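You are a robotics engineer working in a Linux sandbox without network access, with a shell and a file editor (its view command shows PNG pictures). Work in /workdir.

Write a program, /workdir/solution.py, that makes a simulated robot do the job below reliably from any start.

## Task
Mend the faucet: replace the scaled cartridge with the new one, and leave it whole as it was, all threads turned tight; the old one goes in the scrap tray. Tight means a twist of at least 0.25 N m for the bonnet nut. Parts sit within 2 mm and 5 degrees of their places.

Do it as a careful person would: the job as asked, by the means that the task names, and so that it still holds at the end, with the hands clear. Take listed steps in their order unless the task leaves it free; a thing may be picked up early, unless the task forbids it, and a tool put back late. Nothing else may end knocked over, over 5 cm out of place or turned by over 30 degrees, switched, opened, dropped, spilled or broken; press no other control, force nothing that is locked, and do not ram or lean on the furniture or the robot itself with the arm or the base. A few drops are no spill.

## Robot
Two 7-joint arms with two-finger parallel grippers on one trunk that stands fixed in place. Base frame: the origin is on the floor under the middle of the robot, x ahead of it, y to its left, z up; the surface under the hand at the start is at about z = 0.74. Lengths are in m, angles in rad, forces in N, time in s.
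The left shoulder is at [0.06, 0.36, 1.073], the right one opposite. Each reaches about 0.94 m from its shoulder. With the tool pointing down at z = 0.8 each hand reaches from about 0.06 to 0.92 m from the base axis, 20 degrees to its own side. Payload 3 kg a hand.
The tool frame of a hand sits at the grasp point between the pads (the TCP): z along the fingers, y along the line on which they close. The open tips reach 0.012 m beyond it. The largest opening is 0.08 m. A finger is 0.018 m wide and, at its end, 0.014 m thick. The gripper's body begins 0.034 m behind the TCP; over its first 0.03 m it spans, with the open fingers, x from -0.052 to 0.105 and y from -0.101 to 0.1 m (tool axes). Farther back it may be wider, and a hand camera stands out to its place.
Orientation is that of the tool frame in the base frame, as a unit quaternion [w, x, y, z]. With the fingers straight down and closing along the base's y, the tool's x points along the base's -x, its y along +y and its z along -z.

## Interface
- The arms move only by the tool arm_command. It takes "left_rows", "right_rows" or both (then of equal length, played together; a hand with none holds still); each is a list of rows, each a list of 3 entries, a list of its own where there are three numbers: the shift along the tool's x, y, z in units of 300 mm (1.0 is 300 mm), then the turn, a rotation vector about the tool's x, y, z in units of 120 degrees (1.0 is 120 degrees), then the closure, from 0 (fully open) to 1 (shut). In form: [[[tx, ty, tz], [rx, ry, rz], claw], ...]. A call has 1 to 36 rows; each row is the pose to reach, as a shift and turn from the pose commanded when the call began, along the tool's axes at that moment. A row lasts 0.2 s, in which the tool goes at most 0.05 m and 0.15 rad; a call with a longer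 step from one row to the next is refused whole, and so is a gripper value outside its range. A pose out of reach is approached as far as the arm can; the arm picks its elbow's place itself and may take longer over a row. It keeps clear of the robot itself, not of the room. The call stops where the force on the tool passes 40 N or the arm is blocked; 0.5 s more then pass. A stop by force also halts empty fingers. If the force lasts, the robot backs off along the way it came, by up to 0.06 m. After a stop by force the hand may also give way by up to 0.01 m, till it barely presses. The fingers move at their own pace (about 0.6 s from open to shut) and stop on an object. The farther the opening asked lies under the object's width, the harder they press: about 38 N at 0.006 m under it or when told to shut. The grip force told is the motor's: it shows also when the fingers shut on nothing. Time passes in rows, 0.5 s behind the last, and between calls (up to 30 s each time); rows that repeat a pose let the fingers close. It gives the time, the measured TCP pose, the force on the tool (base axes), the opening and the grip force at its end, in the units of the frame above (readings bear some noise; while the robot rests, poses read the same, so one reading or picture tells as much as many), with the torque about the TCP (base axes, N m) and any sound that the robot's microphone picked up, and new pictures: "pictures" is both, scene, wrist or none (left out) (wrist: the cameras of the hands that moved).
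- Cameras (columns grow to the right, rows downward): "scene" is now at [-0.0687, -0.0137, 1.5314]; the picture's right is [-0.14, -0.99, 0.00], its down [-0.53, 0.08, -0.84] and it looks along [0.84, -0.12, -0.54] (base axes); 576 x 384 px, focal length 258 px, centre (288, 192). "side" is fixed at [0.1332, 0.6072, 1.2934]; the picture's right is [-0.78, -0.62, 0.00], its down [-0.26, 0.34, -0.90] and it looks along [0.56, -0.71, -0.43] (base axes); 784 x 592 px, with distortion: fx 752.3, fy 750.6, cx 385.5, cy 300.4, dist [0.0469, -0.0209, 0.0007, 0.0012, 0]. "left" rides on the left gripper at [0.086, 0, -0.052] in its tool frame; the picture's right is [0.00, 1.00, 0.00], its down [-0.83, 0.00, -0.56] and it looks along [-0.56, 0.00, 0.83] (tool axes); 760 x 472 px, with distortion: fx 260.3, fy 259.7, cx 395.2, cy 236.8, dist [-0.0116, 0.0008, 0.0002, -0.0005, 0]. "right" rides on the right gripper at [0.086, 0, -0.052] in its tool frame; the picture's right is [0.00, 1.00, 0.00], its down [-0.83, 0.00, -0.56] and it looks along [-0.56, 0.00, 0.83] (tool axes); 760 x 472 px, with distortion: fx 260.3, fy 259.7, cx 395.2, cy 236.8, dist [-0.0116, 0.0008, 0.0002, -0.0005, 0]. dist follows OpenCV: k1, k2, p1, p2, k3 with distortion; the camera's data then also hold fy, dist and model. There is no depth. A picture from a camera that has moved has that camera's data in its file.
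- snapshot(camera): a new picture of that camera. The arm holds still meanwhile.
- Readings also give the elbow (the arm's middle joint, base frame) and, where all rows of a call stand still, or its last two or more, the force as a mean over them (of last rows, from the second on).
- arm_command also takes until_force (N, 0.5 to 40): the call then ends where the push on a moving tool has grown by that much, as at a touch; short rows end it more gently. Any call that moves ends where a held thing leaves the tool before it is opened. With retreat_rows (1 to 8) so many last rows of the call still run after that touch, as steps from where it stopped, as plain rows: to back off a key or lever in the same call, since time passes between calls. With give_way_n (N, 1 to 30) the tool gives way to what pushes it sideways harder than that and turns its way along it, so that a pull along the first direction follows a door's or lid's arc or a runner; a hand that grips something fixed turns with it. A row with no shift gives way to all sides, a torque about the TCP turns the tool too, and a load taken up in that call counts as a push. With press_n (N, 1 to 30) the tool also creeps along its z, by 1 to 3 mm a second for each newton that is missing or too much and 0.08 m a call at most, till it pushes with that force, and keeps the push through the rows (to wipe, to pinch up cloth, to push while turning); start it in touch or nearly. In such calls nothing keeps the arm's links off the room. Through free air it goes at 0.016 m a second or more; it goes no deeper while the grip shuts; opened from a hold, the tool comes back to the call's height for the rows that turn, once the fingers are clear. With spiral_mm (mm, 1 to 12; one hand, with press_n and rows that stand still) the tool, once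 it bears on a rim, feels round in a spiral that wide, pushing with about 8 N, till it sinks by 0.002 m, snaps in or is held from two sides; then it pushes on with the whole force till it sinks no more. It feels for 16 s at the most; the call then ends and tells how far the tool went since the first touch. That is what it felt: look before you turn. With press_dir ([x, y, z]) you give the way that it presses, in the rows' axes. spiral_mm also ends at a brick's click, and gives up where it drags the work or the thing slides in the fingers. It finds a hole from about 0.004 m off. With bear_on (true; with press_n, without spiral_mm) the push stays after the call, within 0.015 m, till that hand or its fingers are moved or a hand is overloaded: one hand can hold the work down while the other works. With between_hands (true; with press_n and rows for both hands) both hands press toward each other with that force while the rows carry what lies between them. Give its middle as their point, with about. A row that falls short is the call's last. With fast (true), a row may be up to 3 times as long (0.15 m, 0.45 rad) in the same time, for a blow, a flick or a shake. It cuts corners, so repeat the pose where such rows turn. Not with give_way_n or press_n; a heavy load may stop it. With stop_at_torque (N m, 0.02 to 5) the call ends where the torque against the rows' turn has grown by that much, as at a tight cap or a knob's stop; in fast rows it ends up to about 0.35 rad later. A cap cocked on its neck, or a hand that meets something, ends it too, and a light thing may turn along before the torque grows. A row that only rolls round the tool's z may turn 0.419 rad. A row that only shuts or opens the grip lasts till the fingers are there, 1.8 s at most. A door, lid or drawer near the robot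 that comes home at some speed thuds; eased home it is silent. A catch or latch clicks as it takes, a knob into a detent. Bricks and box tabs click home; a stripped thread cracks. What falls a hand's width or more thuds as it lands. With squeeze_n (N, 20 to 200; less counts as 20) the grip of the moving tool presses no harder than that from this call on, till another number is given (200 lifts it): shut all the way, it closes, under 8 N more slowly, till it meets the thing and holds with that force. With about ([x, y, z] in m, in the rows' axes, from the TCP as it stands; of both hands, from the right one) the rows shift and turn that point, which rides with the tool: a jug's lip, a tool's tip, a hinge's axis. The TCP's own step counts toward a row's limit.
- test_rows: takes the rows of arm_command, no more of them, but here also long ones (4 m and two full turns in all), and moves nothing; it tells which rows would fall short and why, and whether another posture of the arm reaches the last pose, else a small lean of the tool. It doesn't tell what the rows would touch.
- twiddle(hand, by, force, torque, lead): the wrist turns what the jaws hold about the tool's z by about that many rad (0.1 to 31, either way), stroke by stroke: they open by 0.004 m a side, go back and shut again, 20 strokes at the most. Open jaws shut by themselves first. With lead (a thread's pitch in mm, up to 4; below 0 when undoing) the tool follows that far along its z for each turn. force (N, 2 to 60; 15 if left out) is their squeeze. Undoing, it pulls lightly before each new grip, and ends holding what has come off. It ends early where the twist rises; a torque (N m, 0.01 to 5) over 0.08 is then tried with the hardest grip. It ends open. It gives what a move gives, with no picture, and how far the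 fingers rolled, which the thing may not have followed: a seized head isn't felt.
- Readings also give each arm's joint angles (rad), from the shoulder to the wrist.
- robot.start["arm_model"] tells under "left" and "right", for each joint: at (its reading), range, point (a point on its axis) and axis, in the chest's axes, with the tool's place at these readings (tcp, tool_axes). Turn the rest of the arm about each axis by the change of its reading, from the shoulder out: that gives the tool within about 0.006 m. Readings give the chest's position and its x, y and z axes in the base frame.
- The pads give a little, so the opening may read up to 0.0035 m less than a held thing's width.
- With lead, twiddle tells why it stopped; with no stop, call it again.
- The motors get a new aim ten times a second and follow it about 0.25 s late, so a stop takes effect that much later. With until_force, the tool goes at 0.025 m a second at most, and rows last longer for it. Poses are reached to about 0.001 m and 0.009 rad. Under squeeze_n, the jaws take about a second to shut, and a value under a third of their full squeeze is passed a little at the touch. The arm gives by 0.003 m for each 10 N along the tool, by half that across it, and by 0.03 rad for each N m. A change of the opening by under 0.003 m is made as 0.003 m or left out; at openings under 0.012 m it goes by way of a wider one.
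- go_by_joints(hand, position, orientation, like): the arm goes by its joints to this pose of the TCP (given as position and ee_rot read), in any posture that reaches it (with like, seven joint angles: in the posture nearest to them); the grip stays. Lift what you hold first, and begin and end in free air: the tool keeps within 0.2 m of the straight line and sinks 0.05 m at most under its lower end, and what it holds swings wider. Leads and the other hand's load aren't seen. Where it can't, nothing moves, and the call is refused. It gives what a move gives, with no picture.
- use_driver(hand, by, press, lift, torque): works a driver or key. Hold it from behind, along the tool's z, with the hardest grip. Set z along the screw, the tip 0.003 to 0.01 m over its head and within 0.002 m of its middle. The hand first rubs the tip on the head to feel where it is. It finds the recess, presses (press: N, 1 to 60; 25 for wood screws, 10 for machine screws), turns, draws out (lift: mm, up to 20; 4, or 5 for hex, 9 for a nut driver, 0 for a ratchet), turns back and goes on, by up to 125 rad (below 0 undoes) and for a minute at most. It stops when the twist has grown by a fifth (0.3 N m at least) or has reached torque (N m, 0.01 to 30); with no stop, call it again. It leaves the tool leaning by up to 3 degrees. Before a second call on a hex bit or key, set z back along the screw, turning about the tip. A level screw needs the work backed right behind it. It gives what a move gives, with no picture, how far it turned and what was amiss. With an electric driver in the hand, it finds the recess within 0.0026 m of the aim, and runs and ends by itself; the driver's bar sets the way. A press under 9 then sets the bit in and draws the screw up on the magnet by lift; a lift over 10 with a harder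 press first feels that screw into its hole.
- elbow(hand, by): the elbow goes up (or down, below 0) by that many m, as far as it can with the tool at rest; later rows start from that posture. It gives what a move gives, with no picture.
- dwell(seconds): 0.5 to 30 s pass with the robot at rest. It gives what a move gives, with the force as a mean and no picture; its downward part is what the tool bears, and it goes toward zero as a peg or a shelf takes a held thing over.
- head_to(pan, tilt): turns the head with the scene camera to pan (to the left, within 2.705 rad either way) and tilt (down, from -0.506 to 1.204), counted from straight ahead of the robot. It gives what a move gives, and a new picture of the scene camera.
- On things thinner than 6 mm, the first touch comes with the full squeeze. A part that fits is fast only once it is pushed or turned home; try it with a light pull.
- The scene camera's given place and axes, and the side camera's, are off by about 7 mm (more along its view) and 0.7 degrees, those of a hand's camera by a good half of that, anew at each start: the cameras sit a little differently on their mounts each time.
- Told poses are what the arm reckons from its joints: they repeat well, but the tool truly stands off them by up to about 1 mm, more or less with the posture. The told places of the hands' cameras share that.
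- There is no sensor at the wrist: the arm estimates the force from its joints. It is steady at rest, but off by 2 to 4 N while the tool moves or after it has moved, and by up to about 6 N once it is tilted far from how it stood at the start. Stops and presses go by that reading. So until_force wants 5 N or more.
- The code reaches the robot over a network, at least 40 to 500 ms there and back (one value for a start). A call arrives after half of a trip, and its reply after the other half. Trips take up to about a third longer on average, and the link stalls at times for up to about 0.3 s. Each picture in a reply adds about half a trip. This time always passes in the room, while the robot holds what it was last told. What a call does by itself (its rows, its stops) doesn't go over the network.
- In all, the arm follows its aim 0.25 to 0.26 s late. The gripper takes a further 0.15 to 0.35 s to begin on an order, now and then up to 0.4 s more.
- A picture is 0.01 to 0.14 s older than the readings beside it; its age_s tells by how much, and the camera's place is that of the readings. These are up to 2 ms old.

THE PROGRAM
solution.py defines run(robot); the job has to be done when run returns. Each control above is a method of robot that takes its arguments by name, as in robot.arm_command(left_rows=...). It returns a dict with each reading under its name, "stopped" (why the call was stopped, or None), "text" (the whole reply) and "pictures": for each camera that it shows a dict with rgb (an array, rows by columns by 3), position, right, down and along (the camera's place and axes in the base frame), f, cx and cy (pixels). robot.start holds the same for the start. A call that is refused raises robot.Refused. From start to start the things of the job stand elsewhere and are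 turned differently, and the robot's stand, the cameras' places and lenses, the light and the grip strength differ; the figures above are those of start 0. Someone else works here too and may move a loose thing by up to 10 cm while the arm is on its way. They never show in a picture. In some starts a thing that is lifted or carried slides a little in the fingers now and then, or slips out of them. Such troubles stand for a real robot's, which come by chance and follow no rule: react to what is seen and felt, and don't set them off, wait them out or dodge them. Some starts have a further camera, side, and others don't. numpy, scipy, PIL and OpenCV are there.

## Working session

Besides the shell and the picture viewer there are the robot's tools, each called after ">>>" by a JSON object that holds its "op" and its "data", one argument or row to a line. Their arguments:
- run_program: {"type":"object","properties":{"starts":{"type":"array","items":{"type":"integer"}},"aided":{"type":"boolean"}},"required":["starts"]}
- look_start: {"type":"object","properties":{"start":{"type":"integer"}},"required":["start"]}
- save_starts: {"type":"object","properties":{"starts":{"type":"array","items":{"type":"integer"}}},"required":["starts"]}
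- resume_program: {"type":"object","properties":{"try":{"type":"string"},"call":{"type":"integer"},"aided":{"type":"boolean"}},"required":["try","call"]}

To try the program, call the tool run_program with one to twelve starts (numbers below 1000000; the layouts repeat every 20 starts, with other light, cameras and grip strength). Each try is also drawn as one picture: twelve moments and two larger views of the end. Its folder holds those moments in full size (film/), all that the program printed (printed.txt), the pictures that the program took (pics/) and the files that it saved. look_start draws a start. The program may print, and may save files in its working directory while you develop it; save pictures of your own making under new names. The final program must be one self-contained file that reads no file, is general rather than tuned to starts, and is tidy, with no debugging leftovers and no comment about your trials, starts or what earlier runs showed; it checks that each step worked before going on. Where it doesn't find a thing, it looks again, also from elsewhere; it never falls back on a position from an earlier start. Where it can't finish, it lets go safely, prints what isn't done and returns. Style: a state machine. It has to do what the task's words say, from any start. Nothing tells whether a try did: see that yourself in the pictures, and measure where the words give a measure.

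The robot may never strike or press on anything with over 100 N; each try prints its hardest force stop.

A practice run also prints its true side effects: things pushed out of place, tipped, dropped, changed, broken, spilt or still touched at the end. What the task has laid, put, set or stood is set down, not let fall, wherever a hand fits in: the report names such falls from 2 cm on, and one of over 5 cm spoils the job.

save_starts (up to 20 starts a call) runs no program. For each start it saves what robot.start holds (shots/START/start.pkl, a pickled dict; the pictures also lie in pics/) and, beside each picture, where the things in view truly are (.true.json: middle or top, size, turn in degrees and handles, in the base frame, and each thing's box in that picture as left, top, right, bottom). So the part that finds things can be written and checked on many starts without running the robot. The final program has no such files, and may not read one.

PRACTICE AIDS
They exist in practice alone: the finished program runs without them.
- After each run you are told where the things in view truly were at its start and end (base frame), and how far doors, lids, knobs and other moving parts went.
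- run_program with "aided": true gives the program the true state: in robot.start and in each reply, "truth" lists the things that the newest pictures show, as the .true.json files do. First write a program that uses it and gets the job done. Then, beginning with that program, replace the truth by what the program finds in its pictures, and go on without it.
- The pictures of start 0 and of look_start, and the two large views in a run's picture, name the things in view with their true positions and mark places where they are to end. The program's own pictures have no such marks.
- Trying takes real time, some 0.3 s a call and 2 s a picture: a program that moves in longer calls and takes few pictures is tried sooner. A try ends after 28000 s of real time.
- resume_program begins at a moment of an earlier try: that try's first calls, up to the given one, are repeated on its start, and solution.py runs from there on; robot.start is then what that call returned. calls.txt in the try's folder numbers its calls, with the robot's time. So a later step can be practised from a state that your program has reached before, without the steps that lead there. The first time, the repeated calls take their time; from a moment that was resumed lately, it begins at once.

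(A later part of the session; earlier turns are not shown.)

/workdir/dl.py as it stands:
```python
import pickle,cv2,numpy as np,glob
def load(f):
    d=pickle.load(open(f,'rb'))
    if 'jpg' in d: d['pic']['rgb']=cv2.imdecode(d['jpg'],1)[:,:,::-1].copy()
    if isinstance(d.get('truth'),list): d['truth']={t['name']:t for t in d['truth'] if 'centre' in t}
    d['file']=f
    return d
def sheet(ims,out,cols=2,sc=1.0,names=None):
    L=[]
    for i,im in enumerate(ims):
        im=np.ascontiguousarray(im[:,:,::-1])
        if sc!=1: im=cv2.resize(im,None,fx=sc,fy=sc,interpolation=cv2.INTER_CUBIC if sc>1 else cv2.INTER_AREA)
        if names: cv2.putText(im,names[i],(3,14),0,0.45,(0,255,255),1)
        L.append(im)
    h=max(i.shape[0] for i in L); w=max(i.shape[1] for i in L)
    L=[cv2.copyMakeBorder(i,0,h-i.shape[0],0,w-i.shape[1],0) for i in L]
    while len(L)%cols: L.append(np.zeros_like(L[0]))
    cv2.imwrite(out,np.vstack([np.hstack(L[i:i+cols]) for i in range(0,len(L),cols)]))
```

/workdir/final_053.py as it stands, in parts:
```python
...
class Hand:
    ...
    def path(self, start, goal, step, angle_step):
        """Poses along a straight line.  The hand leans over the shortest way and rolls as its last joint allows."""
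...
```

>>> {"op": "run_program", "data": {
  "starts": [212,213,214,215,216,217,218,219,4338,7763,15529,90144]
}}

```text
start 212: the program ran to its end; ended at 599 s after 364 calls; force stops 0; side effects: none; picture: runs/054_start212/film.png
truly, at the start (base frame, m): new cartridge middle [0.803, -0.242, 0.785], turned 120.0 degrees; trim dome middle [0.732, -0.049, 0.852], turned -90.0 degrees; faucet handle middle [0.732, -0.023, 0.891], turned -90.0 degrees; scrap tray top [0.728, 0.224, 0.744], turned -85.0 degrees; scrap tray middle [0.728, 0.224, 0.755], turned -85.0 degrees; faucet parts board middle [0.742, -0.274, 0.746], turned -93.0 degrees; old faucet middle [0.732, 0.0, 0.797], turned -90.0 degrees
truly, at the end (base frame, m): new cartridge middle [0.731, -0.05, 0.858], turned -90.0 degrees; trim dome middle [0.732, -0.049, 0.852], turned -91.0 degrees; faucet handle middle [0.731, -0.023, 0.891], turned -88.0 degrees; scaled cartridge middle [0.726, 0.226, 0.777], turned -120.0 degrees; scrap tray top [0.728, 0.224, 0.744], turned -85.0 degrees
The faucet is mended.

start 213: the program ran to its end; ended at 623 s after 364 calls; force stops 0; side effects: none; picture: runs/054_start213/film.png
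truly, at the start (base frame, m): new cartridge middle [0.702, -0.403, 0.785], turned -32.0 degrees; trim dome middle [0.632, -0.099, 0.852], turned -90.0 degrees; faucet handle middle [0.632, -0.073, 0.891], turned -90.0 degrees; scrap tray top [0.674, 0.229, 0.744], turned -64.0 degrees; faucet parts board middle [0.65, -0.309, 0.746], turned -88.0 degrees
truly, at the end (base frame, m): new cartridge middle [0.631, -0.099, 0.858], turned -90.0 degrees; trim dome middle [0.632, -0.099, 0.852], turned -93.0 degrees; faucet handle middle [0.632, -0.073, 0.891], turned -89.0 degrees; scaled cartridge middle [0.671, 0.226, 0.777], turned -90.0 degrees; scrap tray top [0.674, 0.229, 0.744], turned -64.0 degrees
The faucet is mended.

start 214: the program ran to its end; ended at 689 s after 394 calls; force stops 0; side effects: none; picture: runs/054_start214/film.png
truly, at the start (base frame, m): new cartridge middle [0.736, -0.269, 0.785], turned -141.0 degrees; trim dome middle [0.632, -0.049, 0.852], turned -90.0 degrees; faucet handle middle [0.632, -0.023, 0.891], turned -90.0 degrees; scrap tray top [0.639, 0.254, 0.744], turned -95.0 degrees; old faucet middle [0.632, 0.0, 0.797], turned -90.0 degrees; scrap tray middle [0.639, 0.254, 0.755], turned -95.0 degrees; faucet parts board middle [0.655, -0.309, 0.746], turned -75.0 degrees
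truly, at the end (base frame, m): new cartridge middle [0.631, -0.049, 0.858], turned -89.0 degrees; trim dome middle [0.632, -0.049, 0.852], turned -90.0 degrees; faucet handle middle [0.632, -0.023, 0.891], turned -89.0 degrees; scaled cartridge middle [0.639, 0.254, 0.777], turned -90.0 degrees; scrap tray top [0.639, 0.254, 0.744], turned -95.0 degrees
The faucet is mended.

start 215: the program ran to its end; ended at 636 s after 369 calls; force stops 0; side effects: none; picture: runs/054_start215/film.png
truly, at the start (base frame, m): new cartridge middle [0.668, -0.241, 0.785], turned 172.0 degrees; trim dome middle [0.732, -0.049, 0.852], turned -90.0 degrees; faucet handle middle [0.732, -0.023, 0.891], turned -90.0 degrees; scrap tray top [0.772, 0.248, 0.744], turned -114.0 degrees; scrap tray middle [0.772, 0.248, 0.755], turned -114.0 degrees; old faucet middle [0.732, 0.0, 0.797], turned -90.0 degrees
truly, at the end (base frame, m): new cartridge middle [0.731, -0.049, 0.858], turned -89.0 degrees; trim dome middle [0.732, -0.049, 0.852], turned -92.0 degrees; faucet handle middle [0.732, -0.023, 0.891], turned -90.0 degrees; scaled cartridge middle [0.771, 0.247, 0.777], turned -90.0 degrees; scrap tray top [0.772, 0.248, 0.744], turned -114.0 degrees
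The faucet is mended.

start 216: the program ran to its end; ended at 626 s after 366 calls; force stops 0; side effects: none; picture: runs/054_start216/film.png
truly, at the start (base frame, m): new cartridge middle [0.591, -0.142, 0.785], turned -138.0 degrees; trim dome middle [0.632, 0.051, 0.852], turned -90.0 degrees; faucet handle middle [0.632, 0.077, 0.891], turned -90.0 degrees; scrap tray top [0.707, 0.386, 0.744], turned -51.0 degrees; faucet parts board middle [0.664, -0.197, 0.746], turned -98.0 degrees; old faucet middle [0.632, 0.1, 0.797], turned -90.0 degrees; scrap tray middle [0.707, 0.386, 0.755], turned -51.0 degrees
truly, at the end (base frame, m): new cartridge middle [0.63, 0.051, 0.858], turned -90.0 degrees; trim dome middle [0.632, 0.051, 0.852], turned -88.0 degrees; faucet handle middle [0.631, 0.077, 0.891], turned -88.0 degrees; scaled cartridge middle [0.709, 0.386, 0.777], turned -90.0 degrees; scrap tray top [0.707, 0.386, 0.744], turned -51.0 degrees
The faucet is mended.

start 217: the program ran to its end; ended at 790 s after 381 calls; force stops 0; side effects: none; picture: runs/054_start217/film.png
truly, at the start (base frame, m): new cartridge middle [0.646, -0.259, 0.785], turned -40.0 degrees; trim dome middle [0.632, -0.049, 0.852], turned -90.0 degrees; faucet handle middle [0.632, -0.023, 0.891], turned -90.0 degrees; scrap tray top [0.623, 0.272, 0.744], turned -106.0 degrees; scrap tray middle [0.623, 0.272, 0.755], turned -106.0 degrees; faucet parts board middle [0.661, -0.277, 0.746], turned -90.0 degrees; old faucet middle [0.632, 0.0, 0.797], turned -90.0 degrees
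truly, at the end (base frame, m): new cartridge middle [0.631, -0.049, 0.858], turned -91.0 degrees; trim dome middle [0.632, -0.049, 0.852], turned -91.0 degrees; faucet handle middle [0.526, -0.169, 0.76], turned 118.0 degrees; scaled cartridge middle [0.628, 0.278, 0.777], turned -90.0 degrees; scrap tray top [0.624, 0.272, 0.744], turned -106.0 degrees
Trying to press the handle on: the right hand lost its hold
Trying to press the handle on: the right hand lost its hold
Trying to press the handle on: there is no way to take the handle
Trying to press the handle on: there is no way to take the handle
Trying to press the handle on: there is no way to take the handle
Trying to press the handle on: there is no way to take the handle
Trying to press the handle on: there is no way to take the handle
Trying to press the handle on: there is no way to take the handle
Not done: press the handle on; check the work.

start 218: the program ran to its end; ended at 666 s after 414 calls; force stops 0; side effects: none; picture: runs/054_start218/film.png
truly, at the start (base frame, m): new cartridge middle [0.855, -0.384, 0.768], turned 89.0 degrees; trim dome middle [0.682, -0.099, 0.852], turned -90.0 degrees; faucet handle middle [0.682, -0.073, 0.891], turned -90.0 degrees; scrap tray top [0.704, 0.237, 0.744], turned -105.0 degrees; faucet parts board middle [0.683, -0.375, 0.746], turned -79.0 degrees; scrap tray middle [0.704, 0.237, 0.755], turned -105.0 degrees; old faucet middle [0.682, -0.05, 0.797], turned -90.0 degrees
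truly, at the end (base frame, m): new cartridge middle [0.681, -0.099, 0.858], turned -90.0 degrees; trim dome middle [0.682, -0.099, 0.852], turned -91.0 degrees; faucet handle middle [0.682, -0.073, 0.891], turned -89.0 degrees; scaled cartridge middle [0.703, 0.236, 0.777], turned -89.0 degrees; scrap tray top [0.704, 0.237, 0.744], turned -105.0 degrees
The faucet is mended.

start 219: the program ran to its end; ended at 734 s after 444 calls; force stops 0; side effects: none; picture: runs/054_start219/film.png
truly, at the start (base frame, m): new cartridge middle [0.674, -0.266, 0.785], turned 7.0 degrees; trim dome middle [0.732, -0.049, 0.852], turned -90.0 degrees; faucet handle middle [0.732, -0.023, 0.891], turned -90.0 degrees; scrap tray top [0.812, 0.279, 0.744], turned -107.0 degrees; old faucet middle [0.732, 0.0, 0.797], turned -90.0 degrees; scrap tray middle [0.812, 0.279, 0.755], turned -107.0 degrees
truly, at the end (base frame, m): new cartridge middle [0.731, -0.049, 0.858], turned -90.0 degrees; trim dome middle [0.732, -0.049, 0.852], turned -91.0 degrees; faucet handle middle [0.733, -0.023, 0.891], turned -91.0 degrees; scaled cartridge middle [0.81, 0.283, 0.777], turned -90.0 degrees; scrap tray top [0.812, 0.279, 0.744], turned -107.0 degrees
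Trying to press the handle on: the right hand lost its hold
The faucet is mended.

start 4338: the program ran to its end; ended at 727 s after 417 calls; force stops 0; side effects: none; picture: runs/054_start4338/film.png
truly, at the start (base frame, m): new cartridge middle [0.855, -0.384, 0.768], turned 89.0 degrees; trim dome middle [0.682, -0.099, 0.852], turned -90.0 degrees; faucet handle middle [0.682, -0.073, 0.891], turned -90.0 degrees; scrap tray top [0.704, 0.237, 0.744], turned -105.0 degrees; faucet parts board middle [0.683, -0.375, 0.746], turned -79.0 degrees; scrap tray middle [0.704, 0.237, 0.755], turned -105.0 degrees
truly, at the end (base frame, m): new cartridge middle [0.681, -0.099, 0.858], turned -90.0 degrees; trim dome middle [0.682, -0.099, 0.852], turned -91.0 degrees; faucet handle middle [0.682, -0.073, 0.891], turned -89.0 degrees; scaled cartridge middle [0.7, 0.242, 0.777], turned -90.0 degrees; scrap tray top [0.704, 0.237, 0.744], turned -105.0 degrees
The faucet is mended.

start 7763: the program ran to its end; ended at 750 s after 430 calls; force stops 0; side effects: none; picture: runs/054_start7763/film.png
truly, at the start (base frame, m): new cartridge middle [0.716, -0.126, 0.759], turned -170.0 degrees; trim dome middle [0.632, -0.049, 0.852], turned -90.0 degrees; faucet handle middle [0.632, -0.023, 0.891], turned -90.0 degrees; scrap tray top [0.677, 0.289, 0.744], turned -76.0 degrees; faucet parts board middle [0.663, -0.305, 0.746], turned -80.0 degrees; old faucet middle [0.632, 0.0, 0.797], turned -90.0 degrees; scrap tray middle [0.677, 0.289, 0.755], turned -76.0 degrees
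truly, at the end (base frame, m): new cartridge middle [0.631, -0.049, 0.858], turned -90.0 degrees; trim dome middle [0.632, -0.049, 0.852], turned -92.0 degrees; faucet handle middle [0.632, -0.023, 0.891], turned -90.0 degrees; scaled cartridge middle [0.675, 0.291, 0.777], turned -90.0 degrees; scrap tray top [0.677, 0.289, 0.744], turned -76.0 degrees
The faucet is mended.

start 15529: the program ran to its end; ended at 769 s after 403 calls; force stops 0; side effects: none; picture: runs/054_start15529/film.png
truly, at the start (base frame, m): new cartridge middle [0.836, -0.174, 0.785], turned 86.0 degrees; trim dome middle [0.732, 0.001, 0.852], turned -90.0 degrees; faucet handle middle [0.732, 0.027, 0.891], turned -90.0 degrees; scrap tray top [0.766, 0.29, 0.744], turned -67.0 degrees
truly, at the end (base frame, m): new cartridge middle [0.731, 0.001, 0.858], turned -90.0 degrees; trim dome middle [0.732, 0.001, 0.852], turned -91.0 degrees; faucet handle middle [0.731, 0.027, 0.891], turned -89.0 degrees; scaled cartridge middle [0.789, 0.297, 0.777], turned -90.0 degrees; scrap tray top [0.766, 0.29, 0.744], turned -67.0 degrees
The faucet is mended.

start 90144: the program ran to its end; ended at 752 s after 392 calls; force stops 0; side effects: none; picture: runs/054_start90144/film.png
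truly, at the start (base frame, m): new cartridge middle [0.882, -0.181, 0.785], turned -16.0 degrees; trim dome middle [0.732, 0.001, 0.852], turned -90.0 degrees; faucet handle middle [0.732, 0.027, 0.891], turned -90.0 degrees; scaled cartridge middle [0.731, 0.001, 0.858], turned -90.0 degrees; scrap tray top [0.804, 0.313, 0.744], turned -84.0 degrees; faucet parts board middle [0.745, -0.228, 0.746], turned -98.0 degrees
truly, at the end (base frame, m): new cartridge middle [0.731, 0.001, 0.858], turned -90.0 degrees; trim dome middle [0.732, 0.001, 0.852], turned -91.0 degrees; faucet handle middle [0.732, 0.027, 0.891], turned -89.0 degrees; scaled cartridge middle [0.808, 0.314, 0.777], turned -89.0 degrees; scrap tray top [0.804, 0.313, 0.744], turned -84.0 degrees
The faucet is mended.
```

```bash
cd /workdir; ls runs/054_start217/pics | tail -8; python - <<'EOF'
import sys,glob; sys.path.insert(0,'/workdir')
from dl import *
from PIL import Image
import numpy as np
fs=sorted(glob.glob('runs/054_start217/pics/*.png'))[-4:]
sheet([np.array(Image.open(f).convert('RGB')) for f in fs],'/tmp/a.png',2,0.8,[f[-14:] for f in fs])
EOF
```

```text
399_right.json
399_right.png
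409_right.json
409_right.png
411_right.json
411_right.png
413_right.json
413_right.png
```

View /tmp/a.png

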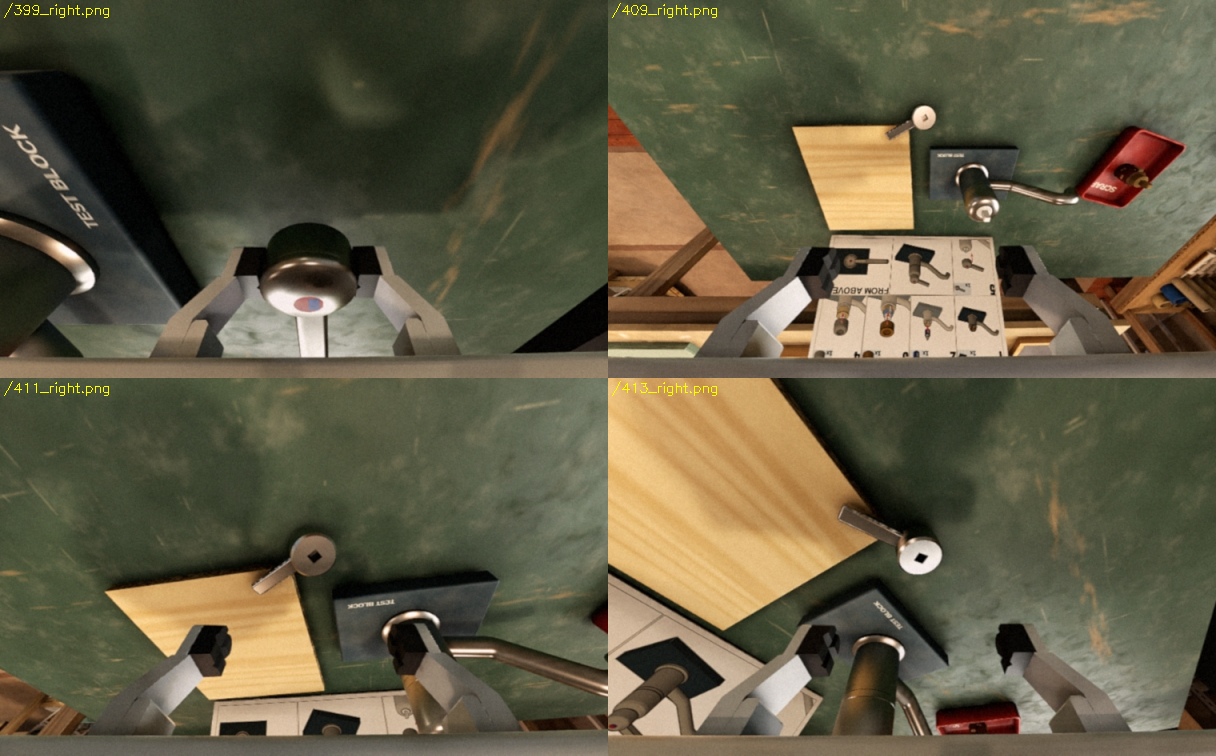

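```bash
cd /workdir && ls && cmp solution.py final_053.py && wc -l solution.py src/*.py && cat build.sh
```

```text
__pycache__
build.sh
chk.sh
devlib.py
dg.sh
dl.py
dv
ex
final_053.py
lg.sh
log.txt
mk.sh
mont.py
pics
rep.py
runs
shots
solution.py
src
src_bak_033
src_bak_049
start0
v
  1903 solution.py
   310 src/a_shapes.py
    57 src/b_models.py
   236 src/c_vision.py
   475 src/d_scene.py
   182 src/e_arm.py
   502 src/f_skills.py
   141 src/g_states.py
  3806 total
#!/bin/bash
# no args: final build.  With args: + dv/spy.py + ex/dev.py + the other given files
cd /workdir
if [ $# -eq 0 ]; then cat src/*.py > solution.py; else
  L="ex/dev.py"; for f in "$@"; do [ $f != ex/dev.py ] && L="$L $f"; done
  cat src/*.py dv/spy.py $L > solution.py; fi
python -c "import ast;ast.parse(open('solution.py').read())" && wc -l solution.py
```

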